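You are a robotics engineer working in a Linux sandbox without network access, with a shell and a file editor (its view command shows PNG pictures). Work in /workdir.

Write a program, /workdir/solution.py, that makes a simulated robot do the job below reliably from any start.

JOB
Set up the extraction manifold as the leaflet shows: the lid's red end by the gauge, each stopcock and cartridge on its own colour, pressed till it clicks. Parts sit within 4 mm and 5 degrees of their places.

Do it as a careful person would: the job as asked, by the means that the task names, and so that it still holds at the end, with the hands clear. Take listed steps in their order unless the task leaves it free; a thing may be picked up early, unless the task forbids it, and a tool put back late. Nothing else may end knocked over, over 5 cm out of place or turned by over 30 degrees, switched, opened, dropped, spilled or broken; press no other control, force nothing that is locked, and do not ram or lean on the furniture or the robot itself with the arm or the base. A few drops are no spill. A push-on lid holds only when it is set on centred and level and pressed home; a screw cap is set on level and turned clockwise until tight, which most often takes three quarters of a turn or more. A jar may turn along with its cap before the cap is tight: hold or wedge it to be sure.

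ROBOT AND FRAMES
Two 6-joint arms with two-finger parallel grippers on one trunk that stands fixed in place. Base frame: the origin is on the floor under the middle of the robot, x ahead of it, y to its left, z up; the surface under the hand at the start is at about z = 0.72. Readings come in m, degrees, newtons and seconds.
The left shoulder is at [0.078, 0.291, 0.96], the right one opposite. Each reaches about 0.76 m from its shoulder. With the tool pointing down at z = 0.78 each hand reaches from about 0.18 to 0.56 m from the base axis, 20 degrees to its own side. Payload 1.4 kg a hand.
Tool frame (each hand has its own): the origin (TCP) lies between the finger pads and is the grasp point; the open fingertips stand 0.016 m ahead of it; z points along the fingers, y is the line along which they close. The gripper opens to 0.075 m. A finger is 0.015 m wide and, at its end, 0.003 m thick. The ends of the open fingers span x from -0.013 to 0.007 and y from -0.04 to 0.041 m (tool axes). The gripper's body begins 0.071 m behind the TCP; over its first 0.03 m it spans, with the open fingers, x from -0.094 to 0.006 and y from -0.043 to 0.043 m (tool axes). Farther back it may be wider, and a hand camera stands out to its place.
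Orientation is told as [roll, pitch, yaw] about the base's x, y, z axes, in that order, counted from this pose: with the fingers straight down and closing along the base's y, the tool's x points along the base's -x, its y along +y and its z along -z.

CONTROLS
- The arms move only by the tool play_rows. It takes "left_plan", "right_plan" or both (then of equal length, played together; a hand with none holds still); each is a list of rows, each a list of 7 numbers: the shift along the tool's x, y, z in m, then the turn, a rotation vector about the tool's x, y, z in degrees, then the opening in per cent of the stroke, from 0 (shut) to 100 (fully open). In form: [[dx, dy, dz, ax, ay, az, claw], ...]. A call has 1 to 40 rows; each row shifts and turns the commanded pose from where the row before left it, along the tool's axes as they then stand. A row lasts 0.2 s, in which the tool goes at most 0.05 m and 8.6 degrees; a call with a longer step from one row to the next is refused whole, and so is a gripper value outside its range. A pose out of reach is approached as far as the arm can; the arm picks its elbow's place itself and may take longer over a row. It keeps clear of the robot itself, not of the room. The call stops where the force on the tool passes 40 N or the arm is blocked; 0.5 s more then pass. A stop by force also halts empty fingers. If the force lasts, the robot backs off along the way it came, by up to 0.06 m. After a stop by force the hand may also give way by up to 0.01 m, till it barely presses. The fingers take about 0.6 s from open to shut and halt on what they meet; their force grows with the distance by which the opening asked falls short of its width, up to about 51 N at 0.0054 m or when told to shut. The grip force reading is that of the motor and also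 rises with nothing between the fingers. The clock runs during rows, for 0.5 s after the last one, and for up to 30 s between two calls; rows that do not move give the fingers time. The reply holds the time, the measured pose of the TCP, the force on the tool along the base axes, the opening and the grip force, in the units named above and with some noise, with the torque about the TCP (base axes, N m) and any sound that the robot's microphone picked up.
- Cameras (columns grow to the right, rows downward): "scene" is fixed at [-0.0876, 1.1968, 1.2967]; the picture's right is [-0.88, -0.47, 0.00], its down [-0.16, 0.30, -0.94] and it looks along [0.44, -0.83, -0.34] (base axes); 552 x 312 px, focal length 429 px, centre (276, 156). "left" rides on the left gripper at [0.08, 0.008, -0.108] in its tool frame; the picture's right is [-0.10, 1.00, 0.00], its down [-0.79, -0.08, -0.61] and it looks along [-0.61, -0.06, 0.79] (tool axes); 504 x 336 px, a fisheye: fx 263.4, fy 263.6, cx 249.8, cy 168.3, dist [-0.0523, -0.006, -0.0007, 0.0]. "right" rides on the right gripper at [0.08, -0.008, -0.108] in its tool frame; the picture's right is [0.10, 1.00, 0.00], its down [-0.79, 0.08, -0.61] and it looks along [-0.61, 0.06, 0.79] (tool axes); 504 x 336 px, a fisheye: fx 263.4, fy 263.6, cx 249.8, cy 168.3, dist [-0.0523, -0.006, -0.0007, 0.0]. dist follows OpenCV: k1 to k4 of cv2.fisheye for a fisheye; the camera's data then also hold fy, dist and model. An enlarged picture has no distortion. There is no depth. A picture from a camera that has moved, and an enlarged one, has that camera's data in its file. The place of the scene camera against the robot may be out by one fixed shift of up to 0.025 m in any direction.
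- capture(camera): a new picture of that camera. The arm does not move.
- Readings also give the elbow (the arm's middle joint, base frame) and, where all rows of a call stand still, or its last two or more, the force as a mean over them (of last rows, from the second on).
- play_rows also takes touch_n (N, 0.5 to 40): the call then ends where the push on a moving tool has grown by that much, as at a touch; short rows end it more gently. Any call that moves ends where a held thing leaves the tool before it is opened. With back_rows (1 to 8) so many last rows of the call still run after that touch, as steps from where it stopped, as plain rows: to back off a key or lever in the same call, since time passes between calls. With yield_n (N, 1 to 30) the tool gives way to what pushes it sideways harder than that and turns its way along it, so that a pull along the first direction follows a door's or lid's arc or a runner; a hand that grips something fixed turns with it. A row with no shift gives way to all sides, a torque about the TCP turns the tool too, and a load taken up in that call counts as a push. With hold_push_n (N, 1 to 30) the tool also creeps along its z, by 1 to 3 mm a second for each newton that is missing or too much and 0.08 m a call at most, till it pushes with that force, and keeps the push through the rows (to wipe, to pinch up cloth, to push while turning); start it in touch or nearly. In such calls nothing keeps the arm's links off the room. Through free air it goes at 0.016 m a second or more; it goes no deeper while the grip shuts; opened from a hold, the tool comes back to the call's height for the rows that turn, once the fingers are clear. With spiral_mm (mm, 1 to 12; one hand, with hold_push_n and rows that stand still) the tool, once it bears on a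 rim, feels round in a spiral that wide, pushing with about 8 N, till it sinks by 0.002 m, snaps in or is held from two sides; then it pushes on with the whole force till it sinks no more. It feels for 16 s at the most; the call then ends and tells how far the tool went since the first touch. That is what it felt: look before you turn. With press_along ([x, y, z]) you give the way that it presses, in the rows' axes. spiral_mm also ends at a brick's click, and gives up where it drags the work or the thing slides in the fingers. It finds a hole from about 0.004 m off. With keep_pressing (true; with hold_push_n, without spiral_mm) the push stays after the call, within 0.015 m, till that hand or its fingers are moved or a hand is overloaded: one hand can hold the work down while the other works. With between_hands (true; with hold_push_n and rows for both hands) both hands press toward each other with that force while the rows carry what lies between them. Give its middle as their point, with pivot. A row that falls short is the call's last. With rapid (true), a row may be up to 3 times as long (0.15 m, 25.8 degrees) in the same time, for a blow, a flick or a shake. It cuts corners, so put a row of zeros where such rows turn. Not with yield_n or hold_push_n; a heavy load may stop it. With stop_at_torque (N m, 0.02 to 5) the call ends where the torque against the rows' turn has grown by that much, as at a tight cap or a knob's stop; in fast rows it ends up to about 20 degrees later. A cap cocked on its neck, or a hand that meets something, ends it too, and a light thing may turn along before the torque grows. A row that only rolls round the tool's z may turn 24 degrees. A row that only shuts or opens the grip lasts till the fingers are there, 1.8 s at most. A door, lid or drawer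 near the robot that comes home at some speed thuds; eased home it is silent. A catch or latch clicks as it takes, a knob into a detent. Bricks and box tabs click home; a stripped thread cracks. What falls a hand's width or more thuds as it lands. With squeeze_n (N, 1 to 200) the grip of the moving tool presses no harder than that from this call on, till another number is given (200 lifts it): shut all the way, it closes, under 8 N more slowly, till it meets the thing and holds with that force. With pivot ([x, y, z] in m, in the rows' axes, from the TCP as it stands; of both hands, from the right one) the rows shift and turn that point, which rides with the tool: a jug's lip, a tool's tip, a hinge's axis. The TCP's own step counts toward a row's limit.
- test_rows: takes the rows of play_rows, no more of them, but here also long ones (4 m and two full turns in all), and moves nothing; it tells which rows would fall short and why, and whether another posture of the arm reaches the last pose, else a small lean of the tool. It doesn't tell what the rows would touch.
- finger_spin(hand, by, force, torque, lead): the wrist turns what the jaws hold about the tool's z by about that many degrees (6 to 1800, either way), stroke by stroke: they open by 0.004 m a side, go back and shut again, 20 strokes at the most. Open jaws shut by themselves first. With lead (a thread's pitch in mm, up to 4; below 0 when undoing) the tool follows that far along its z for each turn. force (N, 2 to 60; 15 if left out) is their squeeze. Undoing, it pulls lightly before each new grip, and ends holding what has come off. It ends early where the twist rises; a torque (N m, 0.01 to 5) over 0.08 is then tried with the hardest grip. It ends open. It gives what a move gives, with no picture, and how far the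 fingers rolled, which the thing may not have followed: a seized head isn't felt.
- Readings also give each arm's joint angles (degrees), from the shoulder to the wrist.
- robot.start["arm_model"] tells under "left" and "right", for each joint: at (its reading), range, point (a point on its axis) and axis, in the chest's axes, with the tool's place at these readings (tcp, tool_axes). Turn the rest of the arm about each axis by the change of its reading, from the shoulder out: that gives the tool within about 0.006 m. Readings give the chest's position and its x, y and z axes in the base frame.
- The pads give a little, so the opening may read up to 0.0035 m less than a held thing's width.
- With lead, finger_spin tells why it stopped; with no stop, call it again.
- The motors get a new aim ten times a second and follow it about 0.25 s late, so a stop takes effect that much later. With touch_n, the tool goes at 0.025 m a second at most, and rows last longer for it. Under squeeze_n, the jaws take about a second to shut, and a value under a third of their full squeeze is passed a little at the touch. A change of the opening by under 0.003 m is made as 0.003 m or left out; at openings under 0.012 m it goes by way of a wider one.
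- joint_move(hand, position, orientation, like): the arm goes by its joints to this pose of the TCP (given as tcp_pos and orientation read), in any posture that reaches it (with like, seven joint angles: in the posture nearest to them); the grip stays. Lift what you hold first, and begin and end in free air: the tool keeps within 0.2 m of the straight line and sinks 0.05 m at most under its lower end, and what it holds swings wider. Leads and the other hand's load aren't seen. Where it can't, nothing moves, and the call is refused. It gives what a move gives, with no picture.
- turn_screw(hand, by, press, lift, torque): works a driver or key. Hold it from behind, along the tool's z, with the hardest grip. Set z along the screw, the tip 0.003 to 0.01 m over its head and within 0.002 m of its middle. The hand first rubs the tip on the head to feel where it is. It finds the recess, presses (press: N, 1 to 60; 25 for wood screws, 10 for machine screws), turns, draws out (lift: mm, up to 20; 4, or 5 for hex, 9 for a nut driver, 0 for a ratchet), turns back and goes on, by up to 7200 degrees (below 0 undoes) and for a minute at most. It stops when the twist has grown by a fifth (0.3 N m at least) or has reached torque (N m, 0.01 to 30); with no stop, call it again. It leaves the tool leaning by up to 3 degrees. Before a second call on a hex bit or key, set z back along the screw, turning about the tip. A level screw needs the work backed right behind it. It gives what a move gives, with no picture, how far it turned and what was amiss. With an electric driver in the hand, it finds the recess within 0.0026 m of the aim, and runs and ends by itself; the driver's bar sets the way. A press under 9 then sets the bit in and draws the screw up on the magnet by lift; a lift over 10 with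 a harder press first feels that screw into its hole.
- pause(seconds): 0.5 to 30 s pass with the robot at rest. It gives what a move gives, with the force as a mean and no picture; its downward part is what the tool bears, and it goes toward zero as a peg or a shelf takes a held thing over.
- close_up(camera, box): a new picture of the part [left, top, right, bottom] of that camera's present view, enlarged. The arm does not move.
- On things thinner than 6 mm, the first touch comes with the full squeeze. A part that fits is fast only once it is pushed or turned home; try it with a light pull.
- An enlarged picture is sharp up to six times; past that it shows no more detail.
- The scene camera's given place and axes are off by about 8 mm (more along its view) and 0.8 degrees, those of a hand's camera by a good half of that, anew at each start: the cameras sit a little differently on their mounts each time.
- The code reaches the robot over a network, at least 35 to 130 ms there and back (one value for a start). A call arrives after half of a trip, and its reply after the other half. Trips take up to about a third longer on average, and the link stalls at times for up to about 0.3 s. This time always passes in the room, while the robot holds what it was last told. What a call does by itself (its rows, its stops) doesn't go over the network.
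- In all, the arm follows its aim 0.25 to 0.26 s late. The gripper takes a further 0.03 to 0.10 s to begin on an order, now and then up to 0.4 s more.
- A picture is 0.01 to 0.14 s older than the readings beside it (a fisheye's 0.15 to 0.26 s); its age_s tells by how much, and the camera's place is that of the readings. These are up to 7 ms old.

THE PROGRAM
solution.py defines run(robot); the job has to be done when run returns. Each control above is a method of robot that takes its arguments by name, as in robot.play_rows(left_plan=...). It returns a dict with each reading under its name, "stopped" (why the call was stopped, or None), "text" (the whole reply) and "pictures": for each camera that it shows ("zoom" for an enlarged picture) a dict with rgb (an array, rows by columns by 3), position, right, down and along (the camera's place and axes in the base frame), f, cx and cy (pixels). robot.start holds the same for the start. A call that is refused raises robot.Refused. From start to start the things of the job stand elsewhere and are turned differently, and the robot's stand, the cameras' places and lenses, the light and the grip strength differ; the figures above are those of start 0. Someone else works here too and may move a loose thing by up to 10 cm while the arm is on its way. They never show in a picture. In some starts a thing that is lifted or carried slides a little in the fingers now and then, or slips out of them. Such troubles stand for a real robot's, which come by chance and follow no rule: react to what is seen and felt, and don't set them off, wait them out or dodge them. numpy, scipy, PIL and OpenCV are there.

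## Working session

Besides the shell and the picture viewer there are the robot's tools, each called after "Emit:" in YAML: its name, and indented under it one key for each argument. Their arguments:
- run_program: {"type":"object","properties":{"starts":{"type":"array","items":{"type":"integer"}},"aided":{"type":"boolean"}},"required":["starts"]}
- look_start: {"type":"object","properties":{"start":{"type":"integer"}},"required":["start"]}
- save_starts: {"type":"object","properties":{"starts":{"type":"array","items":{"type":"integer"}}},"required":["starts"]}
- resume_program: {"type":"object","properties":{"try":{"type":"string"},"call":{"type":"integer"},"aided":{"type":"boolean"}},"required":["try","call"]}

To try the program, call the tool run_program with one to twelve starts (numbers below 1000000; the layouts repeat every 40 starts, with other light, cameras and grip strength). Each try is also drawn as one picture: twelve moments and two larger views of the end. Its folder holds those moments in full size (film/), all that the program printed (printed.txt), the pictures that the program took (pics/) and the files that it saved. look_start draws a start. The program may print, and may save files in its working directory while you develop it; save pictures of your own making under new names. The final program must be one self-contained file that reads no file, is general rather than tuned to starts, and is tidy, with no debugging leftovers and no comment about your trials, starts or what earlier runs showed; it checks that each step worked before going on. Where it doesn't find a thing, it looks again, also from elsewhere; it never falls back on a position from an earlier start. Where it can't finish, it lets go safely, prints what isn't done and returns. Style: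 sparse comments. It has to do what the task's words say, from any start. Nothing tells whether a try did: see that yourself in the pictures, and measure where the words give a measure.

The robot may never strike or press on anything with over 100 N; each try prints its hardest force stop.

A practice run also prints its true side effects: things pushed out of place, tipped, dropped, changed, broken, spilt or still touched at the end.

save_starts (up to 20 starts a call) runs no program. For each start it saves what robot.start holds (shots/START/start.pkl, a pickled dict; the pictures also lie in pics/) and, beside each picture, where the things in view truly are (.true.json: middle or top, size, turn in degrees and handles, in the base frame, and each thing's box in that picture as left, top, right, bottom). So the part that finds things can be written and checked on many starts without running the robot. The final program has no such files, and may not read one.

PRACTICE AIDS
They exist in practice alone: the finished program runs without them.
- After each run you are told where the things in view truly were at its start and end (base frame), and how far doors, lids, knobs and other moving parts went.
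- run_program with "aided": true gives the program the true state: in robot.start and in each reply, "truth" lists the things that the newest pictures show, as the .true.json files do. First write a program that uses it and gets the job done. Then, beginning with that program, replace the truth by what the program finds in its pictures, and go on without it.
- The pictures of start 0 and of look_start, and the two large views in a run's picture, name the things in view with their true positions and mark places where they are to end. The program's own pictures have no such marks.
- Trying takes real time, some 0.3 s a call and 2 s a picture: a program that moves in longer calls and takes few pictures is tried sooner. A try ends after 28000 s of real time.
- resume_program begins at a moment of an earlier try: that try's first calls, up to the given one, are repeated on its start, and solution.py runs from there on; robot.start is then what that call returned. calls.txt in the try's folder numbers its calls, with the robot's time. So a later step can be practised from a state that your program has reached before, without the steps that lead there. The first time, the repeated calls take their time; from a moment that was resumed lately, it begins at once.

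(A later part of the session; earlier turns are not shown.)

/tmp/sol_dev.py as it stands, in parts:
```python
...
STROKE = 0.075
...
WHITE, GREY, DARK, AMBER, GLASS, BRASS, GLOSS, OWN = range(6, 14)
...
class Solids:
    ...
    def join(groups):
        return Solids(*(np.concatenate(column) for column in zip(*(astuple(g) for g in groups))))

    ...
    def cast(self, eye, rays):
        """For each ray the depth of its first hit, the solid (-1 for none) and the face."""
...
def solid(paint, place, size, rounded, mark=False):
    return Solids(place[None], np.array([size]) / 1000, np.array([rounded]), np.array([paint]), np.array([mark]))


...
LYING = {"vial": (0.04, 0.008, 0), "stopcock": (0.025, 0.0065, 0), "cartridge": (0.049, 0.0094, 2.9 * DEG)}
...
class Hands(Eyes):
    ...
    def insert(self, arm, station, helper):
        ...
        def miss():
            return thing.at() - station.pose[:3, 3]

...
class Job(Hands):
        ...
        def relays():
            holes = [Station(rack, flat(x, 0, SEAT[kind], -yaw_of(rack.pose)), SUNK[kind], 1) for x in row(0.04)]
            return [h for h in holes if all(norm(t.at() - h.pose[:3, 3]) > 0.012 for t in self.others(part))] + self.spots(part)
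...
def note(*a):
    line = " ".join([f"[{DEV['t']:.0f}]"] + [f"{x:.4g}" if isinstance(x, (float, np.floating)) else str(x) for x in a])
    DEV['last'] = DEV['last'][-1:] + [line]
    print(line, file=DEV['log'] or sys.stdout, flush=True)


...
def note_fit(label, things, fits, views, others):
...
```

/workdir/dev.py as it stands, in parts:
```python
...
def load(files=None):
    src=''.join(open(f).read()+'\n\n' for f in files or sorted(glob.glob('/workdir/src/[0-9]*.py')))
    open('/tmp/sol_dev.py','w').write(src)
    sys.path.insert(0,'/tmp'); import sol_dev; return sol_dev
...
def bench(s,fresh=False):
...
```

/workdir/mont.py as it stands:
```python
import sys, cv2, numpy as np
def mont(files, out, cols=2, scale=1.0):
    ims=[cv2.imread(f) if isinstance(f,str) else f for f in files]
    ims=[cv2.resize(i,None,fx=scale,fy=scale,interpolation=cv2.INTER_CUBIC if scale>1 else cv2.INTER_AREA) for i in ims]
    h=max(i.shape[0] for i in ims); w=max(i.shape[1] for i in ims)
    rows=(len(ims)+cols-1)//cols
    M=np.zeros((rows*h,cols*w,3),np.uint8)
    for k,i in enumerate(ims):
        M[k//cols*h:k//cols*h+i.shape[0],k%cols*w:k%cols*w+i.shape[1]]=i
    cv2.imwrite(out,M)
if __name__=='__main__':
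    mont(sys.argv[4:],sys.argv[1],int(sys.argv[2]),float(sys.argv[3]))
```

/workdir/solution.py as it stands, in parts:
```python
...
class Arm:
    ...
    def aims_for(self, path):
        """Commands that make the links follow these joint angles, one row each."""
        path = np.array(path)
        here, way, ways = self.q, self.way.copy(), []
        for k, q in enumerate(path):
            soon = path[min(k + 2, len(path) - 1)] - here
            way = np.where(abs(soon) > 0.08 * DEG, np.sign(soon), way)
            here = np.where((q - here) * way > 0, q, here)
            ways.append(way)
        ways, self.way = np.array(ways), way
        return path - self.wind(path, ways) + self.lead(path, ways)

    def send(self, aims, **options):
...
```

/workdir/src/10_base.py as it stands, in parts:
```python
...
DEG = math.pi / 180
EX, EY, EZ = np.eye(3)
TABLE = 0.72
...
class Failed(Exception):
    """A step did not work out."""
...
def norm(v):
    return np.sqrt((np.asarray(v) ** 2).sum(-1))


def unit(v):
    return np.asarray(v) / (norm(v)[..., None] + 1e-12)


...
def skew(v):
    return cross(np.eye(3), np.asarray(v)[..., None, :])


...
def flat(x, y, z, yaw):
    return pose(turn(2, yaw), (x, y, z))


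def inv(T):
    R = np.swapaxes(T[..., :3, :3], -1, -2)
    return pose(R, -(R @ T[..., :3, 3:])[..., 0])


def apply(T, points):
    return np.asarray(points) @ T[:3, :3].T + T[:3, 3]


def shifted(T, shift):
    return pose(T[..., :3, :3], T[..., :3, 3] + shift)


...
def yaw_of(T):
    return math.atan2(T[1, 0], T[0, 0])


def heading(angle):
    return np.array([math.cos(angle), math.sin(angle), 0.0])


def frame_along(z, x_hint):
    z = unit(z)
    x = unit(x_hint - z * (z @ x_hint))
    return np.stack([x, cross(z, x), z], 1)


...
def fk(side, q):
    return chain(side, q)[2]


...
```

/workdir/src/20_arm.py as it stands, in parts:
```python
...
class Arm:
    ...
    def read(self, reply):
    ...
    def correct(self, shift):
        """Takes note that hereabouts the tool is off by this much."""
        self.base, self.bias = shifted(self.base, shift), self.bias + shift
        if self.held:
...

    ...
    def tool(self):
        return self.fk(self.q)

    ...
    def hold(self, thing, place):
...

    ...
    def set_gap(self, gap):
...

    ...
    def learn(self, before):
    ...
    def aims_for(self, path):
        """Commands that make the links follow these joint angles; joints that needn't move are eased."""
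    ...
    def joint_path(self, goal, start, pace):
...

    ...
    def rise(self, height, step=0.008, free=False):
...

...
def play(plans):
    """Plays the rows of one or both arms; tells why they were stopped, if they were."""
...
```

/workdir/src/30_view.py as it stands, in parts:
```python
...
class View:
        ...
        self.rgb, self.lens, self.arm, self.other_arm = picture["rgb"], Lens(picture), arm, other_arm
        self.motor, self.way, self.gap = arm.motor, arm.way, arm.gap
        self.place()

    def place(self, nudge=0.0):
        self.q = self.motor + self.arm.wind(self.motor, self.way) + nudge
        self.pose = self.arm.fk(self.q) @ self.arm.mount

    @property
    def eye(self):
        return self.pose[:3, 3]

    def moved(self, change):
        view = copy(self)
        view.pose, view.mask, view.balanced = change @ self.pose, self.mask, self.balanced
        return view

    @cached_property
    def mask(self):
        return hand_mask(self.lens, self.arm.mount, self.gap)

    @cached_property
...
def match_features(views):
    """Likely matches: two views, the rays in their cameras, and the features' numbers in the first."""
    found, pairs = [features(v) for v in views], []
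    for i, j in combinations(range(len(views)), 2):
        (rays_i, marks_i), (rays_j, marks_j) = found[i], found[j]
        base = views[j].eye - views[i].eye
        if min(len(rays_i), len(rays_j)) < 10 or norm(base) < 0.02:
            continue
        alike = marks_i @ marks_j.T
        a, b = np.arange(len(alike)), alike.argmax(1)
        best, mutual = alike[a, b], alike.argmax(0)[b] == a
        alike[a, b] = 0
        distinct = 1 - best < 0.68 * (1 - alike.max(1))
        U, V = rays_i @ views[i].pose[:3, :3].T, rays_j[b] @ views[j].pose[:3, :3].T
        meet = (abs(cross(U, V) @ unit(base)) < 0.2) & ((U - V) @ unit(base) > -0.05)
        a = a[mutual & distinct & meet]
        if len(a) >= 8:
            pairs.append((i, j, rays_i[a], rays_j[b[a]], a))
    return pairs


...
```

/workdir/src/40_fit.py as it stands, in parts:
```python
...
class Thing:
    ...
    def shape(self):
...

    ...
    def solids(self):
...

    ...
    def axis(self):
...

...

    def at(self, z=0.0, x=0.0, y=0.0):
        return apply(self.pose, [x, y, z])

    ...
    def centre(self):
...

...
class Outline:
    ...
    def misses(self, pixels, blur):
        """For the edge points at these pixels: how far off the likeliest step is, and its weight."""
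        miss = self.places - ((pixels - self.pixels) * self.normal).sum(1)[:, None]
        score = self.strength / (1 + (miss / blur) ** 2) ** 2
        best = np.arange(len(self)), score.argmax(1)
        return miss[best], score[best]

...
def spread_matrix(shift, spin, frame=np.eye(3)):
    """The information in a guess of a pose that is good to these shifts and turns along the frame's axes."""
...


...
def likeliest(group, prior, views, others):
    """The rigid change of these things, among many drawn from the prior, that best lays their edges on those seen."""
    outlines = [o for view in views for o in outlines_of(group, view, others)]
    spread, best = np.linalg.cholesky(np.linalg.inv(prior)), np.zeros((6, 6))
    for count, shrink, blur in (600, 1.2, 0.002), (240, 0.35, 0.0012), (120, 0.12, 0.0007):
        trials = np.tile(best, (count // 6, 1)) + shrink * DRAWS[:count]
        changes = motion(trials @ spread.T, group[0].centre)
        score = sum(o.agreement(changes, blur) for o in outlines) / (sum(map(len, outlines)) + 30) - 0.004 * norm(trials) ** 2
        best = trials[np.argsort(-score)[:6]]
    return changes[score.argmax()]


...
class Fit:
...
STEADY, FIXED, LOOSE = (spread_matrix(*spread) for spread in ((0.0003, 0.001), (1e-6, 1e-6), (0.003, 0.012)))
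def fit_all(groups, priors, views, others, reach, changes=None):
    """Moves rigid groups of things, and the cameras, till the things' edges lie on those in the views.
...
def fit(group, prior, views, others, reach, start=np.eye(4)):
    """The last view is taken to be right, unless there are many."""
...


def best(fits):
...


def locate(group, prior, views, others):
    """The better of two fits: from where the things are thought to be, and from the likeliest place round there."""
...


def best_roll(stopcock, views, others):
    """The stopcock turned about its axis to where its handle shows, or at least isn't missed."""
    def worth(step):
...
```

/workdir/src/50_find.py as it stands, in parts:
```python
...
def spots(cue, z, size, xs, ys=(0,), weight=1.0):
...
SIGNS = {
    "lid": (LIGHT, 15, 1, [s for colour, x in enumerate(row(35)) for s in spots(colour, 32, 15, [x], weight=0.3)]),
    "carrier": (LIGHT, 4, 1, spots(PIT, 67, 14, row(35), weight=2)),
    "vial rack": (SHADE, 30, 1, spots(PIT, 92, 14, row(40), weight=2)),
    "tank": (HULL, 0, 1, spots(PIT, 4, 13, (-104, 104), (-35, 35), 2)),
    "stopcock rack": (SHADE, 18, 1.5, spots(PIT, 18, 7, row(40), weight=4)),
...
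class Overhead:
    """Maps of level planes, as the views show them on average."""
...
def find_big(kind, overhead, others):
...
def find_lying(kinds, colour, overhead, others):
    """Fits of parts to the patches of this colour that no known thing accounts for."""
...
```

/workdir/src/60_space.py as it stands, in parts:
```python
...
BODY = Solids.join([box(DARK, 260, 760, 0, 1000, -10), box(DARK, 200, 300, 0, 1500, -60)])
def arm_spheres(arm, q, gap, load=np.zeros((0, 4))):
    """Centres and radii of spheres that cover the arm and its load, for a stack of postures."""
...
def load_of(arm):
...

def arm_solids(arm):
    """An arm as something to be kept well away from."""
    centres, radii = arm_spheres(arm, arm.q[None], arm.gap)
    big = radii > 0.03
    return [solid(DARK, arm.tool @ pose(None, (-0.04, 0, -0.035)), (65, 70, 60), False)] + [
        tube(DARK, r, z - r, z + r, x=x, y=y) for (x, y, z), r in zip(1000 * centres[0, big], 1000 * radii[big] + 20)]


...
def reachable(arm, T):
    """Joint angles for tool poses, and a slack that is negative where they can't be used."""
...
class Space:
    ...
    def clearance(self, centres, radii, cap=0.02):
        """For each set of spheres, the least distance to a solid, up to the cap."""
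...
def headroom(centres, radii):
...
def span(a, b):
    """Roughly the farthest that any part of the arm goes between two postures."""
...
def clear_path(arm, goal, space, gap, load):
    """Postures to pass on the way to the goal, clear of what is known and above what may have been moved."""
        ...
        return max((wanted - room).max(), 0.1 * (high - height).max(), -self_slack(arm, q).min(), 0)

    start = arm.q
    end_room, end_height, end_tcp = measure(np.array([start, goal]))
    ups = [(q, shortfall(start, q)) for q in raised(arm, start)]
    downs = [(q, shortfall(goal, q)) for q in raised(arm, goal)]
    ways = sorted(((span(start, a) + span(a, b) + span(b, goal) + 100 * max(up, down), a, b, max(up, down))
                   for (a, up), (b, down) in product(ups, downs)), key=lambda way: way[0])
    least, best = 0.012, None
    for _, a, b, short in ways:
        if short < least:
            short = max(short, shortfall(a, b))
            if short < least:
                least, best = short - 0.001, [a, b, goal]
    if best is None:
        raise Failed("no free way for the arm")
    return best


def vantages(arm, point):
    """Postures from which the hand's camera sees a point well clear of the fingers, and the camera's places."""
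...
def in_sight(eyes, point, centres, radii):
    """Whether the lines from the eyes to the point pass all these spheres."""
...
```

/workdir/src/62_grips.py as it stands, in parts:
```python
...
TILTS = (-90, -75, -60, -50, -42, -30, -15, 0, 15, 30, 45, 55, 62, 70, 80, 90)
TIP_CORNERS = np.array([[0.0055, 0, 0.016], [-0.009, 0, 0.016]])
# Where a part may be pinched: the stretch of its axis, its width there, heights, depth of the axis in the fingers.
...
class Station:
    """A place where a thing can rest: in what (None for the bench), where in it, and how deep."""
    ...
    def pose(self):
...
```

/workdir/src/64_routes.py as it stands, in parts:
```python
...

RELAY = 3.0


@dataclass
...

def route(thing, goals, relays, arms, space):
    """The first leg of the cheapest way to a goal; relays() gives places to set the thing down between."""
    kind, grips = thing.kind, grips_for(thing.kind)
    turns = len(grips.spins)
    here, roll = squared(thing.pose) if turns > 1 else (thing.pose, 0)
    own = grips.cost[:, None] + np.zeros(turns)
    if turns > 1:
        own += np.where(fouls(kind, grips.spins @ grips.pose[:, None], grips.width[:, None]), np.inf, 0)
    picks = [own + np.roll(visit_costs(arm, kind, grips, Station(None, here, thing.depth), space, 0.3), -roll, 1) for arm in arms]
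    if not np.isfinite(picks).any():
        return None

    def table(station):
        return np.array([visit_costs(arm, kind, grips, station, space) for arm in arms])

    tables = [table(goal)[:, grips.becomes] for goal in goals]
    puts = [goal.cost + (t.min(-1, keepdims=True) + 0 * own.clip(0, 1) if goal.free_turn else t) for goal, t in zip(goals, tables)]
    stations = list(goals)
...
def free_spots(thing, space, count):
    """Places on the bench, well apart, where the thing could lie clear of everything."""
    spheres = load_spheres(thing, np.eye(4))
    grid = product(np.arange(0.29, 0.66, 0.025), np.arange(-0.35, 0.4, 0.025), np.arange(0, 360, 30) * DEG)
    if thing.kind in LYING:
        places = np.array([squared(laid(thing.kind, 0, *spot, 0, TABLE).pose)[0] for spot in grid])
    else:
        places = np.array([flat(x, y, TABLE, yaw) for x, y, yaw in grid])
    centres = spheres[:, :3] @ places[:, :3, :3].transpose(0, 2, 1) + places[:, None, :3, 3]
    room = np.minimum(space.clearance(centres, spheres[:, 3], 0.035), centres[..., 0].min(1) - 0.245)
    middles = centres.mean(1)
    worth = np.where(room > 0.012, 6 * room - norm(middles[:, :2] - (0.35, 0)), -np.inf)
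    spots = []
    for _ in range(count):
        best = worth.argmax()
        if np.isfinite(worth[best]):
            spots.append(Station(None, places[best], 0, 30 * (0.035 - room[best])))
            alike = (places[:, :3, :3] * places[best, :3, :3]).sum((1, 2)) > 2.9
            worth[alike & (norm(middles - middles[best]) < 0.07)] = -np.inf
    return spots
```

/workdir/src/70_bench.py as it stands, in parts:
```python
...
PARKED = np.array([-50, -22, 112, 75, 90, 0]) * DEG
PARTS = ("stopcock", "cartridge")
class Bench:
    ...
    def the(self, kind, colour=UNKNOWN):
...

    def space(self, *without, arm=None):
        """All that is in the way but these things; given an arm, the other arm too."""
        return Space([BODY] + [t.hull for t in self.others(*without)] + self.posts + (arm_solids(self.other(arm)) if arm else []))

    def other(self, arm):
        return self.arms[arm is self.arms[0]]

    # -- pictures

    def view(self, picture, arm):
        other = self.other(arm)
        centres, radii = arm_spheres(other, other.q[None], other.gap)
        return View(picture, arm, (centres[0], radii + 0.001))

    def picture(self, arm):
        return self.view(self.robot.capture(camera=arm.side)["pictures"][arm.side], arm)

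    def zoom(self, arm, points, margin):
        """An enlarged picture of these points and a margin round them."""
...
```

View /workdir/start0/pics/000_scene.png

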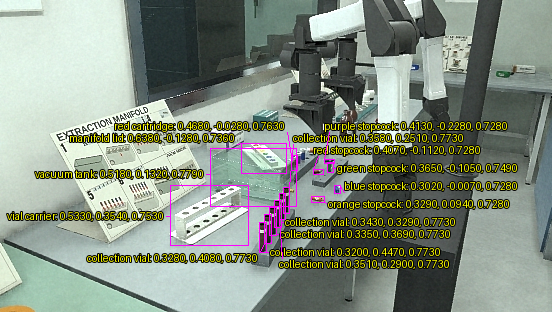

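```bash
cd /workdir && python3 mont.py v/a.png 3 0.8 runs/011_start0/f003_sight0.jpg runs/011_start0/f003_sight1.jpg runs/011_start0/f016_sight0.jpg runs/011_start0/f016_sight1.jpg runs/011_start0/f017_sight0.jpg runs/011_start0/f013_spot0.jpg; cat runs/011_start7/log.txt | cut -c1-170 | head -120
```

```text
[39] things 24
[39] CHECKPOINT survey call 33
[39] leg right 5.017 40 [ 8.41 -0.   33.29] 0 0.028 [0.39 0.22 0.84]
[39] travel right 18 [16.61 57.63 61.84 21.49 83.87 -7.07]
[58] arrived [-0.56  0.97 -0.92  1.15 -0.38 -0.34]
[58] fit1 spot lid q0.84 n250 [0.9  1.34 1.65] [0.01 0.04 0.02] sd [0.41 0.25 0.33]
[58] leg right 4.835 40 [ 8.41 -0.   33.29] 0 0.028 [0.39 0.22 0.84]
[65] settle 2 [-2.28 -0.22 -3.36] [ 0.04 -0.03  0.75 -0.47 -0.04 -0.12]
[69] settle 1 [-1.14 -0.19 -1.11] [ 0.06 -0.05  0.28 -0.07  0.15 -0.02]
[71] shut 0.0277 58.6 [ 2.12 -0.09 -0.18]
[73] weight 4.183 [-0.02 -1.14  0.07 -0.86  0.11  0.05] [-0.49 -0.06 -7.33]
[73] fit2 hold lid q0.73 n341 [-0.6  -0.15  0.65] [ 0.36  0.15 -0.17] sd [0.19 0.19 0.14]
[73] seat 0.5281 -120 0
[73] travel right 24 [57.02 56.46 48.83 35.14 86.75 -3.69]
[79] arrived [ 0.54  1.28 -1.25  1.61  0.38  0.06]
[79] watch left 0.02124
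[79] travel left 22 [-26.98  -2.73 101.63  79.58  56.17 -80.98]
[84] arrived [-0.39  0.38  0.07 -0.3   0.13 -0.04]
[84] fit3 sight lid q0.42 n906 [0.01 0.24 0.08] [ 0.55 -0.68  0.32] sd [0.16 0.18 0.13] shift [ 3.56 -2.9 ]
[84] fit3 sight tank q0.20 n223 [-1.28  1.73  0.67] [-0.   -0.09  0.13] sd [0.49 0.53 0.45]
[90] settle 2 [ 5.24 -5.56  0.69] [-0.6  -0.27  0.22  0.34  0.15 -0.49]
[92] entered 0 [ 3.05 -1.02  4.97] [4.93 2.96 5.28]
[93] press 0 [ 3.05 -0.69  4.99] [3.98 2.36 5.3 ]
[95] press 4 [ 2.37 -1.43  3.42] [2.36 0.35 7.02]
[96] eased [ 2.43 -1.13  3.75] [-3.32 -7.4   3.86]
[101] fit4 after lid q0.75 n315 [ 2.74 -1.15  4.2 ] [ 0.02  0.07 -0.4 ] sd [0.2  0.32 0.2 ]
[101] leg left 0.6628 -0 [-1.75  0.   33.5 ] 0 0.028 [0.44 0.23 0.83]
[101] travel right 40 [-50. -22. 112.  75.  90.   0.]
[110] arrived [-0.16 -0.45  0.4   0.1   0.12 -0.04]
[110] travel left 17 [ 19.67  14.73  96.01  69.92  89.78 -98.96]
[115] arrived [-0.18 -0.7   0.97 -0.19  0.04 -0.15]
[115] fit5 spot lid q0.83 n285 [ 0.04  2.92 -3.24] [ 0.04  0.01 -0.26] sd [0.19 0.28 0.51]
[115] leg left 0.5483 -0 [-1.75  0.   33.5 ] 0 0.028 [0.44 0.23 0.83]
[120] settle 2 [-0.59 -0.51 -0.54] [ 0.01  0.06  0.01  0.1  -0.2  -0.26]
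[124] settle 1 [-0.37 -0.06 -1.48] [ 0.03  0.15  0.16 -0.25 -0.02  0.31]
[126] shut 0.0277 57.3 [-0.15  0.    1.49]
[128] weight 4.193 [ 0.09 -0.57 -0.48  0.35  0.23  0.31] [-0.91 -0.44 -7.4 ]
[128] fit6 hold lid q0.77 n270 [ 0.07 -0.24  0.08] [ 0.33  0.31 -0.24] sd [0.15 0.19 0.29]
[128] seat 0.03387 0 0
[128] travel left 25 [ 9.82 38.28 74.91 67.36 90.35 11.82]
[134] arrived [ 0.08  0.61 -0.27  0.37  0.2   0.14]
[134] watch right -0.1671
[134] travel right 32 [ 38.11  20.66  91.93  26.64  62.04 -58.64]
[141] arrived [ 0.02  0.32 -1.14  0.51 -0.3  -0.05]
[141] fit7 sight lid q0.68 n819 [ 0.17 -0.03 -0.12] [ 0.6  -0.14 -0.01] sd [0.18 0.14 0.26] shift [2.08 1.96]
[141] fit7 sight tank q0.38 n168 [-1.21 -2.07  1.39] [-0.05  0.05  0.04] sd [0.4  0.29 0.41]
[146] settle 2 [ 0.65  1.51 -0.22] [ 0.03  0.02 -0.01 -0.08  0.49 -0.2 ]
[146] fit8 sight lid q0.56 n827 [-0.09  0.04 -0.02] [-0.49  0.14  0.06] sd [0.18 0.14 0.25] shift [ 6.25 -3.17]
[146] fit8 sight tank q0.34 n171 [-0.47 -0.29  0.94] [0.04 0.1  0.09] sd [0.4  0.3  0.44]
[146] miss [ 0.9   1.74 12.81] [-0.05 -0.11 -0.26]
[150] settle 2 [-2.07  0.74 -2.38] [-0.03  0.41 -0.01  0.28 -0.05 -0.39]
[152] entered 0 [-0.47  1.86 -7.48] [ 0.69  0.32 -1.58]
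[154] press 0 [ 0.17  1.58 -0.32] [4.94 0.26 2.24]
[155] press 4 [ 0.16  1.27 -0.2 ] [6.41 0.68 1.16]
[157] eased [0.03 1.25 0.29] [ 9.2  -0.24  0.83]
[160] fit9 after lid q0.85 n295 [-0.11  1.78  0.49] [0.01 0.01 0.13] sd [0.22 0.1  0.35]
[160] CHECKPOINT lid call 94
[160] == stopcock 3
[160] leg left 0.4728 15 [-7.57 -1.   45.11] 0 0.013 [0.46 0.23 0.85]
[160] travel right 32 [-50. -22. 112.  75.  90.   0.]
[169] arrived [ 0.47 -0.21  0.59 -0.27  0.19  0.17]
[169] travel left 20 [ 52.33  51.44  65.49  49.78  83.25 -24.12]
[174] arrived [ 0.37 -0.11  0.03  0.54  0.07 -0.19]
[174] fit10 spot stopcock q0.79 n248 [-1.47  2.12  0.06] [ 0.1   0.46 -3.69] sd [0.08 0.34 0.52]
[174] leg left 0.3694 15 [-7.37 -1.98 45.11] 0 0.013 [0.46 0.23 0.85]
[180] settle 2 [2.92 0.23 1.72] [-0.21 -0.11 -0.17 -0.07  0.26  0.14]
[184] settle 1 [ 0.77  0.73 -1.18] [-0.09  0.23 -0.17  0.07  0.14  0.23]
[186] shut 0.0112 57.9 [0.76 0.18 1.23]
[188] weight 0.386 [ 0.08 -0.27  0.24 -0.21  0.15  0.19] [-0.92  0.91 -3.29]
[188] fit11 hold stopcock q0.58 n129 [ 0.54 -1.04 -0.12] [-1.44  1.55 92.58] sd [0.15 0.52 0.52]
[188] seat 0.2173 0 0
[188] travel left 19 [ 10.6   29.08  79.52  66.61  79.29 -64.46]
[193] arrived [-0.23 -0.35  0.55 -0.73 -0.07 -0.06]
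[193] watch right -0.1076
[193] travel right 31 [ 50.97  11.62 100.04  21.53  87.47  80.06]
[200] arrived [ 0.05 -0.59  0.76 -0.46 -0.39 -0.12]
[200] fit12 sight stopcock q0.24 n207 [0.01 0.06 0.06] [ 0.02 -0.01 -0.79] sd [0.13 0.37 0.4 ] shift [-3.91  2.  ]
[200] fit12 sight lid q0.42 n1247 [ 2.12 -0.73 -0.09] [0.11 0.01 0.37] sd [0.1  0.26 0.34]
[203] settle 1 [-0.04 -0.04 -0.14] [-0.    0.08 -0.09  0.06 -0.01  0.17]
[203] fit13 sight stopcock q0.24 n213 [ 0.04 -0.09 -0.11] [0.04 0.02 1.7 ] sd [0.12 0.36 0.39] shift [-3.54  0.04]
[203] fit13 sight lid q0.31 n1189 [-1.29 -0.39 -0.21] [-0.06  0.06 -0.14] sd [0.12 0.28 0.35]
[203] miss [ 1.24  0.39 14.09] [0.05 0.02 0.31]
[207] settle 2 [ 0.83  0.5  -0.13] [-0.01 -0.09  0.17 -0.3   0.15 -0.02]
[209] entered 0 [ 1.25  0.64 -0.94] [3.26 0.29 7.73]
[209] fit14 sight stopcock q0.22 n211 [ 0.1  -0.22 -0.25] [ 0.1  -0.13  0.96] sd [0.13 0.39 0.43] shift [-3.2  -0.37]
[209] fit14 sight lid q0.28 n1162 [-0.47  0.55 -1.1 ] [0.05 0.12 0.26] sd [0.16 0.31 0.38]
[209] blocked [ 1.25  0.64 -0.94]
[214] settle 2 [-0.08  0.91  1.08] [-0.01  0.15 -0.48  0.48  0.25  0.35]
[214] fit15 sight stopcock q0.22 n214 [ 0.04 -0.04 -0.08] [ 0.1  -0.07 -0.21] sd [0.19 0.65 0.69] shift [ 1.5  -5.49]
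[214] fit15 sight lid q0.35 n1188 [-0.91  0.99 -0.1 ] [ 0.21  0.06 -0.08] sd [0.12 0.29 0.38]
[214] miss [ 0.82 -0.03 15.2 ] [0.05 0.11 0.45]
[216] settle 1 [0.41 0.29 0.13] [ 0.05 -0.05  0.04 -0.1   0.18 -0.03]
[218] entered 1 [ 0.15  0.01 -7.28] [-0.09  0.1   2.05]
[220] press 0 [ 0.34 -0.19  0.68] [-0.92  0.89  3.71]
[221] press 6 [ 0.6   0.71 -0.85] [ 1.13 -0.17 10.33]
[223] press 12 [ 0.06  0.19 -1.08] [ 4.54 -1.28 11.29]
[224] SAYS heard: snap
[224] press 18 [-0.53  0.23 -4.27] [-4.23  1.57 15.5 ]
[226] press 24 [-1.31  0.32 -4.95] [ 3.34  0.24 20.02]
[228] press 30 [-1.79  0.99 -5.84] [-2.44  0.28 20.43]
[229] eased [ 0.49 -0.07  0.47] [-2.94  0.21 -3.99]
[233] fit16 after stopcock q0.56 n233 [0.43 0.29 0.54] [ -0.76   0.65 -98.81] sd [0.09 0.4  0.57]
[233] CHECKPOINT stopcock call 140
[233] == cartridge 3
[233] leg right 4.39 -42 [ 7.59  0.   51.51] 0 0.015 [0.29 0.1  0.73]
[233] travel right 21 [ -2.01  24.98 134.55 -16.78  61.64 -16.76]
[240] arrived [ 0.28 -0.07  0.69 -0.23  0.11 -0.06]
[240] fit17 spot cartridge q0.50 n358 [ 4.39 -0.43  1.13] [-34.54 -19.89   1.41] sd [1.3  0.81 0.8 ]
[240] leg right 4.216 -42 [ 6.02 -4.62 51.51] 0 0.015 [0.29 0.1  0.73]
[243] settle 0 [ 0.87 -0.2   0.52] [ 0.01 -0.03  0.03 -0.27  0.08 -0.  ]
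[247] settle 1 [2.02 0.95 0.19] [ 0.06  0.27 -0.17 -0.53 -0.22 -0.1 ]
[249] shut 0.0137 58.5 [-0.58 -0.43  0.87]
[251] weight 0.6107 [ 0.03 -0.33  0.28 -0.44 -0.09  0.32] [ 2.79  0.86 -3.53]
[251] fit18 hold cartridge q0.88 n188 [-1.73 -0.81  0.75] [-0.5  0.9  0.6] sd [0.23 0.17 0.08]
[251] seat 0.07075 176.2 0
[251] travel right 27 [ 48.45  35.47 127.26 -20.64  61.3  -30.8 ]
[258] arrived [ 0.14 -0.22  0.03  0.59 -0.53 -0.12]
[263] settle 2 [-0.26 -0.86 -1.55] [ 0.09  0.12  0.22 -0.31  0.34  0.15]
[264] entered 0 [0.78 1.26 3.05] [-4.12 -4.68  6.56]
[266] press 0 [0.99 1.88 3.28] [-3.96 -3.85  6.14]
```

View /workdir/v/a.png

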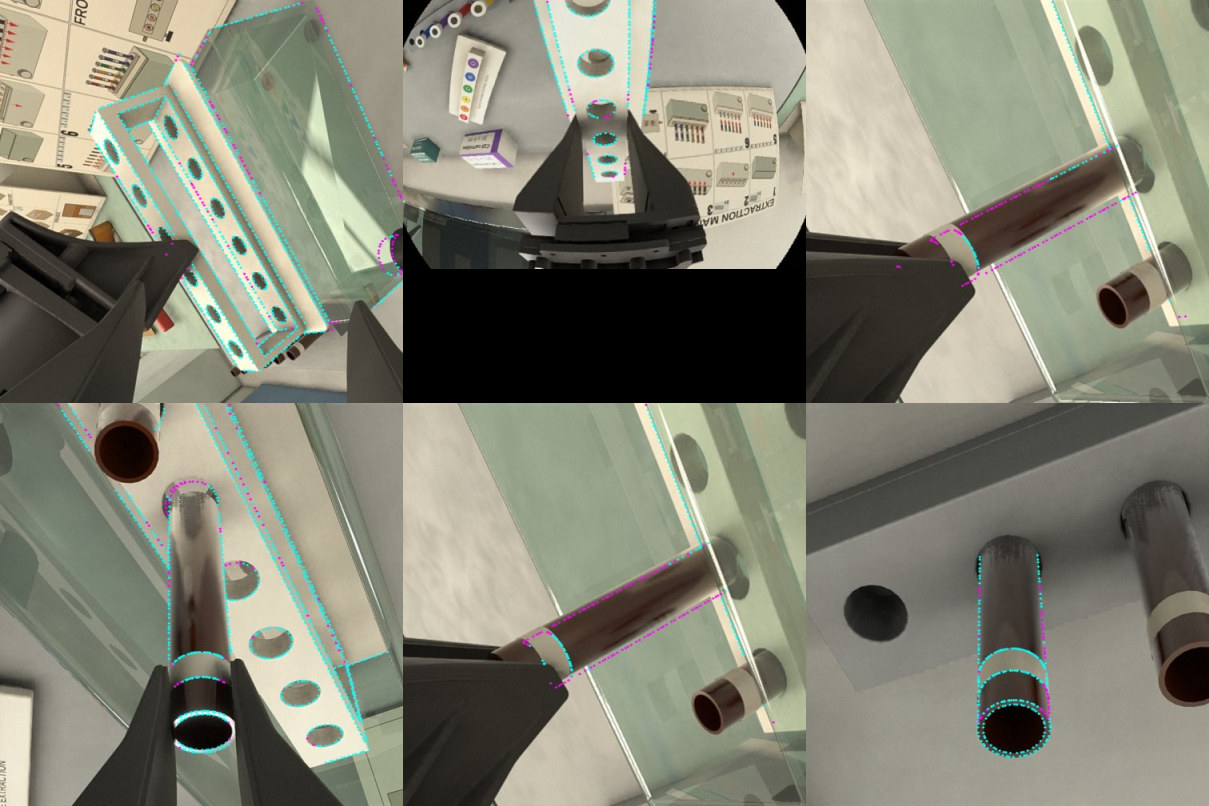

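```bash
cd /workdir && cat > src/72_eyes.py <<'EOF'
# ---------------------------------------------------------------- moving the arms, and looking again

GOOD = {"tank": 0.25, "carrier": 0.45, "lid": 0.45, "vial": 0.35, "stopcock": 0.4, "cartridge": 0.4,
        "vial rack": 0.3, "stopcock rack": 0.3, "cartridge rack": 0.3}
LOOKOUTS = np.array([(x, y, TABLE) for x in (0.35, 0.57) for y in (-0.46, -0.22, 0.02, 0.26, 0.5)])
RETREATS = PARKED + np.outer((75, 50, 25, 0), (DEG, 0, 0, 0, 0, 0))


class Missing(Failed):
    def __init__(self, thing):
        super().__init__(f"the {thing} is not where it was")
        thing.lost = True


def resting(thing):
    """How well the pose of a thing at rest is known, as seen from a hand."""
    spin = 0.3 if thing.kind == "stopcock" else 0.01
    if thing.kind not in LYING:
        return spread_matrix((0.004, 0.004, 0.003), (0.007, 0.007, 0.02))
    if thing.upright:
        return spread_matrix((0.004, 0.004, 0.003), (0.025, 0.025, spin))
    return spread_matrix((0.003, 0.006, 0.006), (0.2, 0.015, spin), frame_along(thing.axis, EZ))


def in_hand(arm):
    """A held thing lies midway between the pads, and may have slid or swung along them."""
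    prior = spread_matrix((0.003, 0.0006, 0.003), (0.02, 0.08, 0.02), arm.tool[:3, :3])
    if arm.held.kind == "stopcock":
        spin = np.outer(*[np.r_[0, 0, 0, arm.held.axis]] * 2)
        prior = (np.eye(6) - spin) @ prior @ (np.eye(6) - spin) + spin / 0.2 ** 2
    lever = np.eye(6)
    lever[:3, 3:] = -skew(apply(arm.tool, PADS) - arm.held.centre)
    return lever.T @ prior @ lever


def trusted(found):
    return found.quality > GOOD[found.thing.kind]


class Eyes(Bench):
    def go(self, arm, goal, gap=None):
        path = [arm.q]
        for q in clear_path(arm, goal, self.space(arm.held, arm=arm), max(arm.gap, gap or 0), load_of(arm)):
            if span(path[-1], q) > 0:
                path += arm.joint_path(q, path[-1], 0.8 if arm.weight else 1.1) + [q]
        note("travel", arm.side, len(path), goal / DEG)
        aims, before = arm.aims_for(path[1:] + [goal]), arm.motor
        rows = arm.rows(aims[:len(aims) // 2])
        if gap and not arm.held:
            arm.set_gap(gap)
        if play({arm: rows + arm.rows(aims[len(aims) // 2:])}):
            raise Failed("the arm was stopped on its way")
        arm.learn(before)
        note("arrived", (arm.q - goal) / DEG)

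    def travel(self, arm, goal, gap=None):
        """Takes the arm through free air to these joint angles; the other arm makes way."""
        other = self.other(arm)
        sweep = arm_spheres(arm, np.linspace(arm.q, goal, 12), max(arm.gap, gap or 0), load_of(arm))
        clear = (q for q in [other.q, *RETREATS] if Space(arm_solids(other, q)).clearance(*sweep, 0.03).min() > 0.02)
        aside = next(clear, PARKED)
        if span(other.q, aside) > 0.03:
            self.go(other, aside)
        self.go(arm, goal, gap)

    def withdraw(self, arm):
        """Lifts the hand straight up till it is clear of everything."""
        heights = np.arange(0, 0.15, 0.01)
        q, slack = reachable(arm, shifted(arm.tool, heights[:, None] * EZ))
        spheres = arm_spheres(arm, q, arm.gap, load_of(arm))
        tight = (self.space(arm.held).clearance(*spheres) < 0.008) | (headroom(*spheres) < 0.04)
        if tight[0]:
            arm.rise(heights[tight & (slack > -3 * DEG)].max(initial=0) + 0.01)

    def watch(self, arms, point, worth):
        """Takes one of these hands to the worthiest place from which its camera sees the point."""
        choices = []
        for arm in arms:
            other, camera = self.other(arm), arm.tool @ arm.mount
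            q, eyes = vantages(arm, point)
            if unit(apply(inv(camera), point)) @ (0, -0.3, 0.95) > 0.95:
                q, eyes = np.r_[q, [arm.q]], np.r_[eyes, [camera[:3, 3]]]
            score = worth(eyes - point) - 0.3 * span(q, arm.q) + 0.15 * (span(q, arm.q) == 0)
            centres, radii = arm_spheres(other, other.q[None], other.gap)
            score -= self.space(other.held).solids.cast(point, unit(eyes - point))[0] < norm(eyes - point)
            order = np.argsort(-score)
            order = order[in_sight(eyes[order], point, centres[0], radii + 0.003)][:300]
            if len(order):
                spheres = arm_spheres(arm, q[order], arm.gap if arm.held else STROKE, load_of(arm))
                room = self.space(arm.held, arm=arm).clearance(*spheres, 0.04)
                choices += [(score[k], arm, q[k]) for k in order[(room > 0.03) & (headroom(*spheres) > 0.12)][:1]]
        if not choices:
            return None
        score, arm, q = max(choices, key=lambda choice: choice[0])
        note("watch", arm.side, score)
        if span(q, arm.q) > 0:
            self.travel(arm, q, STROKE)
        return arm

    # -- measuring

    def adopt(self, thing, place, arms):
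        """Takes over a measured pose. A small shift is put down to the arms; returns their correction."""
        shift = replace(thing, pose=place).centre - thing.centre
        excess = shift * (1, 1, 0) * max(1 - 0.004 / (norm(shift[:2]) + 1e-9), 0)
        self.relocate(thing, shifted(place, -shift))
        self.relocate(thing.root, shifted(thing.root.pose, excess))
        for arm in arms:
            arm.correct(excess - shift)
        return pose(None, excess - shift)

    def spot(self, arm, thing, earlier=()):
        """Checks a resting thing's pose from where the hand is."""
        views = [*earlier, self.zoom(arm, thing.corners, 0.015)]
        found = pinpoint([thing], resting(thing), views, self.others(thing))
        note_fit("spot", [thing], [found], self.others(thing))
        if not trusted(found):
            raise Missing(thing)
        return views[-1].moved(self.adopt(thing, found.thing.pose, [arm]))

    def check_hold(self, arm):
        thing = arm.held
        found = pinpoint([thing], in_hand(arm), [self.zoom(arm, thing.corners, 0.01)], self.others(thing))
        note_fit("hold", [thing], [found], self.others(thing))
        if trusted(found):
            arm.hold(thing, found.thing.pose)

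    def sight(self, arm, helper, thing, station):
        """Measures a thing and its station's host in the same pictures, and tells whether the thing was seen."""
        host, points = station.host, np.r_[thing.corners, [station.mouth]]
        groups = [[thing], [host.host, host] if host.kind == "stopcock" else [host]]
        host, others = groups[1][0], self.others(*groups[0], *groups[1])
        priors = [in_hand(arm) if arm.held else resting(thing), resting(host)]
        views = [self.zoom(a, points, 0.015) for a in (helper, arm) if a]

        def place(k, seen_in):
            found = pinpoint(groups[k], priors[k], seen_in, others + groups[1 - k])
            return [t.moved(found.thing.pose @ inv(groups[k][0].pose)) for t in groups[k]] if trusted(found) else groups[k]

        # The glass shows least; otherwise the host ties the two cameras together.
        anchor = int(host.kind != "tank")
        groups[anchor] = place(anchor, views[-1:])
        if helper:
            seen = locate(groups[anchor], spread_matrix(0.004, 0.01), views[:1], others + groups[1 - anchor])
            views[0] = views[0].moved(inv(seen.change))
        groups[1 - anchor] = place(1 - anchor, views)
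        fits = fit_all(groups, priors + [LOOSE, FIXED][-len(views):], views, others, 0.002)
        note_fit("sight", [thing, host], fits, others, groups[1][1:])
        if fits[1].quality < 0.7 * GOOD[host.kind] and anchor:
            raise Missing(host.root)
        if trusted(fits[0]) and arm.held:
            arm.hold(thing, fits[0].thing.pose)
        if helper:
            change = fits[0].views[0].pose @ inv(helper.tool @ helper.mount @ views[0].aside)
            helper.correct(apply(change, station.mouth) - station.mouth)
        correction = self.adopt(host, fits[1].thing.pose, [a for a in (helper, arm) if a]) if trusted(fits[1]) else np.eye(4)
        return correction @ fits[0].thing.pose if trusted(fits[0]) else None

    # -- searching

    def search(self, thing, holes=()):
        """Looks for a lost thing: where it last was, then all over the bench."""
        last = thing.centre * (1, 1, 0) + TABLE * EZ
        arms = [arm for arm in self.arms if not arm.weight]
        for point in [last, *sorted(LOOKOUTS, key=lambda p: norm(p - last))]:
            views = []
            for angle in np.array([0, 120, 240]) * DEG:
                aside = heading(angle + math.atan2(point[1], point[0]))
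                arm = self.watch(arms, point + 0.05 * aside + 0.05 * EZ, lambda way: -6 * norm(way - 0.1 * aside - 0.26 * EZ))
                if arm:
                    views.append(self.picture(arm))
            found = views and self.recognise(thing, holes, views, point)
            note_search(thing, found, views, self.others(thing))
            if found and found.quality > GOOD[thing.kind] + 0.05:
                self.relocate(thing, found.thing.pose)
                thing.host, thing.depth, thing.lost = found.thing.host, found.thing.depth, False
                return
        raise Failed(f"the {thing} is nowhere to be seen")

    def recognise(self, thing, holes, views, point):
        def overhead(floor=TABLE):
            half = 0.25 if thing.kind in SIGNS or thing.host else 0.18
            return Overhead(views, (point[:2] - half, point[:2] + half), floor)

        def big(one):
            return find_big(one.kind, overhead(), [t for t in self.others(*self.stack(one)) if t.kind in SIGNS])

        others, fits = self.others(*self.stack(thing)), []
        if thing.kind in SIGNS:
            fits.append(big(thing))
        else:
            rack = thing.host and "rack" in thing.host.kind and big(thing.host)
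            if rack and trusted(rack):
                turns = [rack.thing.pose @ flat(0, 0, 0, yaw) for yaw in (0, math.pi)]
                self.relocate(thing.host, max(turns, key=lambda T: T[:3, 0] @ thing.host.pose[:3, 0]))
            lid = self.the("lid")
            for floor in [TABLE] + [lid.at(0.015)[2]] * bool(lid and norm((lid.centre - point)[:2]) < 0.2):
                fits += find_lying([thing.kind], thing.colour, overhead(floor), others)
        for hole in (h for h in holes if norm((h.mouth - point)[:2]) < 0.2):
            guess = Thing(thing.kind, hole.pose, thing.colour, hole.host, hole.depth)
            fits.append(pinpoint([guess], resting(guess), views, others))
        return best([f for f in fits if f and all(norm(t.centre - f.thing.centre) > 0.01 for t in others)])
EOF
python3 - <<'EOF'
import re
def sub(f,a,b,n=1):
    s=open(f).read(); assert a in s,(f,a); open(f,'w').write(s.replace(a,b) if n==0 else s.replace(a,b,n))
f='/workdir/src/72_eyes.py'
sub(f,'''            change = fits[0].views[0].pose @ inv(helper.tool @ helper.mount @ views[0].aside)
            helper.correct(apply(change, station.mouth) - station.mouth)
''','''            helper.correct(apply(fits[0].views[0].pose @ inv(taken), station.mouth) - station.mouth)
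''')
sub(f,'''        views = [self.zoom(a, points, 0.015) for a in (helper, arm) if a]
''','''        views = [self.zoom(a, points, 0.015) for a in (helper, arm) if a]
        taken = views[0].pose
''')
sub(f,'''and tells whether the thing was seen."""''','''and returns the thing's pose if it was seen."""''')
f='/workdir/src/40_fit.py'
sub(f,'''    spread, best = np.linalg.cholesky(np.linalg.inv(prior)), np.zeros((6, 6))''','''    spread, leaders = np.linalg.cholesky(np.linalg.inv(prior)), np.zeros((6, 6))''')
sub(f,'np.tile(best, (count','np.tile(leaders, (count')
sub(f,'        best = trials[np.argsort(-score)[:6]]','        leaders = trials[np.argsort(-score)[:6]]')
sub(f,'''        best = np.arange(len(self)), score.argmax(1)
        return miss[best], score[best]''','''        chosen = np.arange(len(self)), score.argmax(1)
        return miss[chosen], score[chosen]''')
sub(f,'''    def at(self, z=0.0''','''    @property
    def root(self):
        return self.host.root if self.host else self

    def at(self, z=0.0''')
open(f,'a').write('''

def pinpoint(group, prior, views, others):
    """Like locate, with any turn of a stopcock about its axis."""
    found = locate(group, prior, views, others)
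    if group[0].kind == "stopcock":
        found = fit([best_roll(found.thing, views, others)], prior, views, others, 0.002)
    return found
''')
f='/workdir/src/30_view.py'
sub(f,'best, mutual = alike[a, b]','top, mutual = alike[a, b]'); sub(f,'1 - best < 0.68','1 - top < 0.68')
f='/workdir/src/60_space.py'
sub(f,'least, best = 0.012, None','least, path = 0.012, None'); sub(f,'least, best = short - 0.001','least, path = short - 0.001'); sub(f,'if best is None','if path is None'); sub(f,'    return best\n','    return path\n')
sub(f,'''def arm_solids(arm):
    """An arm as something to be kept well away from."""
    centres, radii = arm_spheres(arm, arm.q[None], arm.gap)
    big = radii > 0.03
    return [solid(DARK, arm.tool @ pose''','''def arm_solids(arm, q):
    """An arm in this posture as something to be kept well away from."""
    centres, radii = arm_spheres(arm, q[None], arm.gap)
    big = radii > 0.03
    return [solid(DARK, arm.fk(q) @ pose''')
f='/workdir/src/64_routes.py'
sub(f,'''        best = worth.argmax()
        if np.isfinite(worth[best]):
            spots.append(Station(None, places[best], 0, 30 * (0.035 - room[best])))
            alike = (places[:, :3, :3] * places[best, :3, :3]).sum((1, 2)) > 2.9
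            worth[alike & (norm(middles - middles[best]) < 0.07)] = -np.inf''','''        k = worth.argmax()
        if np.isfinite(worth[k]):
            spots.append(Station(None, places[k], 0, 30 * (0.035 - room[k])))
            alike = (places[:, :3, :3] * places[k, :3, :3]).sum((1, 2)) > 2.9
            worth[alike & (norm(middles - middles[k]) < 0.07)] = -np.inf''')
sub(f,'def route(thing, goals, relays, arms, space):','def route(thing, goals, relays, arms, space, whim=0.0):')
sub(f,'''relays() gives places to set the thing down between."""''','''relays() gives places to set the thing down between.

    Whim adds that much chance to the costs, so that a grip that failed is not tried for ever."""''')
sub(f,'''    if not np.isfinite(picks).any():''','''    picks += whim * CHANCE.random(np.shape(picks))
    if not np.isfinite(picks).any():''')
sub(f,'RELAY = 3.0\n','RELAY = 3.0\nCHANCE = np.random.default_rng(1)\n')
f='/workdir/src/62_grips.py'
sub(f,'''    @property
    def lift(self):''','''    @property
    def mouth(self):
        return apply(self.pose, self.depth * EZ)

    @property
    def lift(self):''')
sub(f,'TIP_CORNERS = np','PADS = np.array([-0.002, 0, 0.01])\nTIP_CORNERS = np')
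f='/workdir/src/70_bench.py'
sub(f,'''        return Space([BODY] + [t.hull for t in self.others(*without)] + self.posts + (arm_solids(self.other(arm)) if arm else []))
''','''        other = arm_solids(self.other(arm), self.other(arm).q) if arm else []
        return Space([BODY] + [t.hull for t in self.others(*without)] + self.posts + other)
''')
sub(f,'''    # -- pictures
''','''    def stack(self, thing):
        """The thing and all that rests on it."""
        return [thing] + [u for t in self.things if t.host is thing for u in self.stack(t)]

    def relocate(self, thing, place):
        change = place @ inv(thing.pose)
        for t in self.stack(thing):
            t.pose = change @ t.pose

    # -- pictures
''')
EOF
python3 - <<'EOF'
import sys; sys.path.insert(0,'/workdir')
import json,glob
for s in range(20):
    T={}
    for f in glob.glob(f'/workdir/shots/{s}/**/*.true.json',recursive=True):
        d=json.load(open(f))
        for t in (d if isinstance(d,list) else d.get('things',[])): T.setdefault(t['name'],t)
    if s==0: print(T.keys(), T.get('vacuum tank'))
    print(s,*[(k[-7:],[round(x,2) for x in (T[k].get('middle') or T[k].get('top'))[:2]],T[k].get('turn')) for k in('vacuum tank','manifold lid','vial carrier') if k in T])
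EOF
```

```text
dict_keys(['vacuum tank', 'vial carrier', 'collection vial', 'manifold lid', 'red stopcock', 'orange stopcock', 'yellow stopcock', 'green stopcock', 'blue stopcock', 'purple stopcock', 'red cartridge']) {'name': 'vacuum tank', 'centre': [0.518, 0.132, 0.779], 'size': [0.264, 0.122, 0.118], 'yaw': 0.0, 'tilt': 0, 'foot_top_z': [0.72, 0.838], 'box': [210, 148, 296, 206]}Traceback (most recent call last):
  File "<stdin>", line 9, in <module>
TypeError: 'NoneType' object is not subscriptable
```

```bash
cd /workdir && cat lay.py; python3 - <<'EOF'
from dev import *
for s in range(12):
    B=bench(s,True); f=lambda k:(lambda t:f"{k[:7]} {t.centre[0]:.2f} {t.centre[1]:+.2f} {yaw_of(t.pose)/DEG:+4.0f}" if t else k+' NONE')(B.the(k))
    print(s,len(B.things),' | '.join(f(k) for k in('tank','lid','carrier','vial rack','stopcock rack','cartridge rack')),[sum(not t.upright for t in B.things if t.kind==k) for k in PARTS],f"{time.process_time():.0f}")
EOF
```

```text
import json,glob,pickle,numpy as np
def truth(s):
    T={}
    for c in ['scene','left','right']:
        for t in json.load(open(f'shots/{s}/pics/000_{c}.true.json'))['things']:
            T[(t['name'],tuple(t['centre']))]=t
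    return list(T.values())
if __name__=='__main__':
  for s in range(20):
    d=pickle.load(open(f'shots/{s}/start.pkl','rb'))
    T=truth(s)
    print(s,len(T),'L',d['left_tcp_pos'],'R',d['right_tcp_pos'],'cam',d['pictures']['scene']['position'], d['chest position'])
    v=[t for t in T if 'vial' in t['name'] and 'coll' in t['name']]
    o='   '
    for t in T:
        if t in v: continue
        n=t['name'].split(); n=n[1] if n[1] in('tank','carrier','lid') else n[0][0]+n[1][0].upper()
        o+=f"{n}({t['centre'][0]:.2f},{t['centre'][1]:.2f},{t['centre'][2]:.3f};{t['yaw']:.0f},{t['tilt']}) "
    print(o); print('    vials',v[0]['centre'],v[-1]['centre'])
0 24 tank 0.52 +0.14   +1 | lid 0.63 -0.12 +140 | carrier 0.52 +0.35  +83 | vial ra 0.33 +0.35 +101 | stopcoc 0.36 -0.12  +90 | cartrid 0.46 -0.09  +91 [5, 2] 11
1 24 tank 0.47 +0.17 +179 | lid 0.68 -0.02  -91 | carrier 0.56 +0.49 +105 | vial ra 0.41 +0.46  +73 | stopcoc 0.38 -0.05  +92 | cartrid 0.48 -0.07  +92 [6, 4] 21
2 24 tank 0.42 +0.14 +175 | lid 0.64 -0.19 -168 | carrier 0.54 +0.44  +87 | vial ra 0.40 +0.37 +120 | stopcoc 0.37 -0.13  +90 | cartrid 0.47 -0.14  +87 [4, 3] 32
3 24 tank 0.44 +0.22 +160 | lid 0.65 -0.08   -9 | carrier 0.56 +0.51  +89 | vial ra 0.43 +0.54  +85 | stopcoc 0.37 -0.03  +89 | cartrid 0.47 -0.05  +89 [6, 4] 43
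4 24 tank 0.45 +0.14 +177 | lid 0.65 -0.15   +4 | carrier 0.54 +0.47  +76 | vial ra 0.38 +0.40  +73 | stopcoc 0.36 -0.12  +90 | cartrid 0.45 -0.14  +90 [5, 4] 53
5 24 tank 0.48 +0.19   -8 | lid 0.63 -0.17  -69 | carrier 0.59 +0.52 +103 | vial ra 0.44 +0.41  +74 | stopcoc 0.37 -0.12  +92 | cartrid 0.48 -0.10  +92 [5, 3] 63
6 24 tank 0.54 +0.10  +90 | lid 0.65 -0.21  -99 | carrier 0.58 +0.39  +97 | vial ra 0.41 +0.34 +102 | stopcoc 0.41 -0.18  +90 | cartrid 0.51 -0.18  +93 [4, 3] 73
7 24 tank 0.44 +0.23   +2 | lid 0.64 -0.11 -154 | carrier 0.54 +0.44  +85 | vial ra 0.40 +0.45  +89 | stopcoc 0.36 -0.11  +91 | cartrid 0.47 -0.10  +91 [4, 2] 83
8 24 tank 0.57 -0.04  +94 | lid 0.68 -0.39  -85 | carrier 0.55 +0.32  +15 | vial ra 0.37 +0.20  +90 | stopcoc 0.40 -0.33  +90 | cartrid 0.49 -0.34  +84 [5, 4] 95
9 24 tank 0.51 -0.05  -88 | lid 0.68 -0.36  +92 | carrier 0.54 +0.22 +101 | vial ra 0.29 +0.21  +88 | stopcoc 0.36 -0.32  +92 | cartrid 0.46 -0.34  +92 [5, 5] 106
10 24 tank 0.43 +0.24 -174 | lid 0.61 -0.10  -53 | carrier 0.53 +0.53  +91 | vial ra 0.40 +0.54  +79 | stopcoc 0.35 -0.03  +90 | cartrid 0.45 -0.05  +90 [5, 2] 117
11 24 tank 0.47 +0.16 -180 | lid 0.63 -0.10 -111 | carrier 0.59 +0.51  +79 | vial ra 0.37 +0.45  +63 | stopcoc 0.37 -0.02  +90 | cartrid 0.48 -0.03  +90 [4, 2] 128
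```

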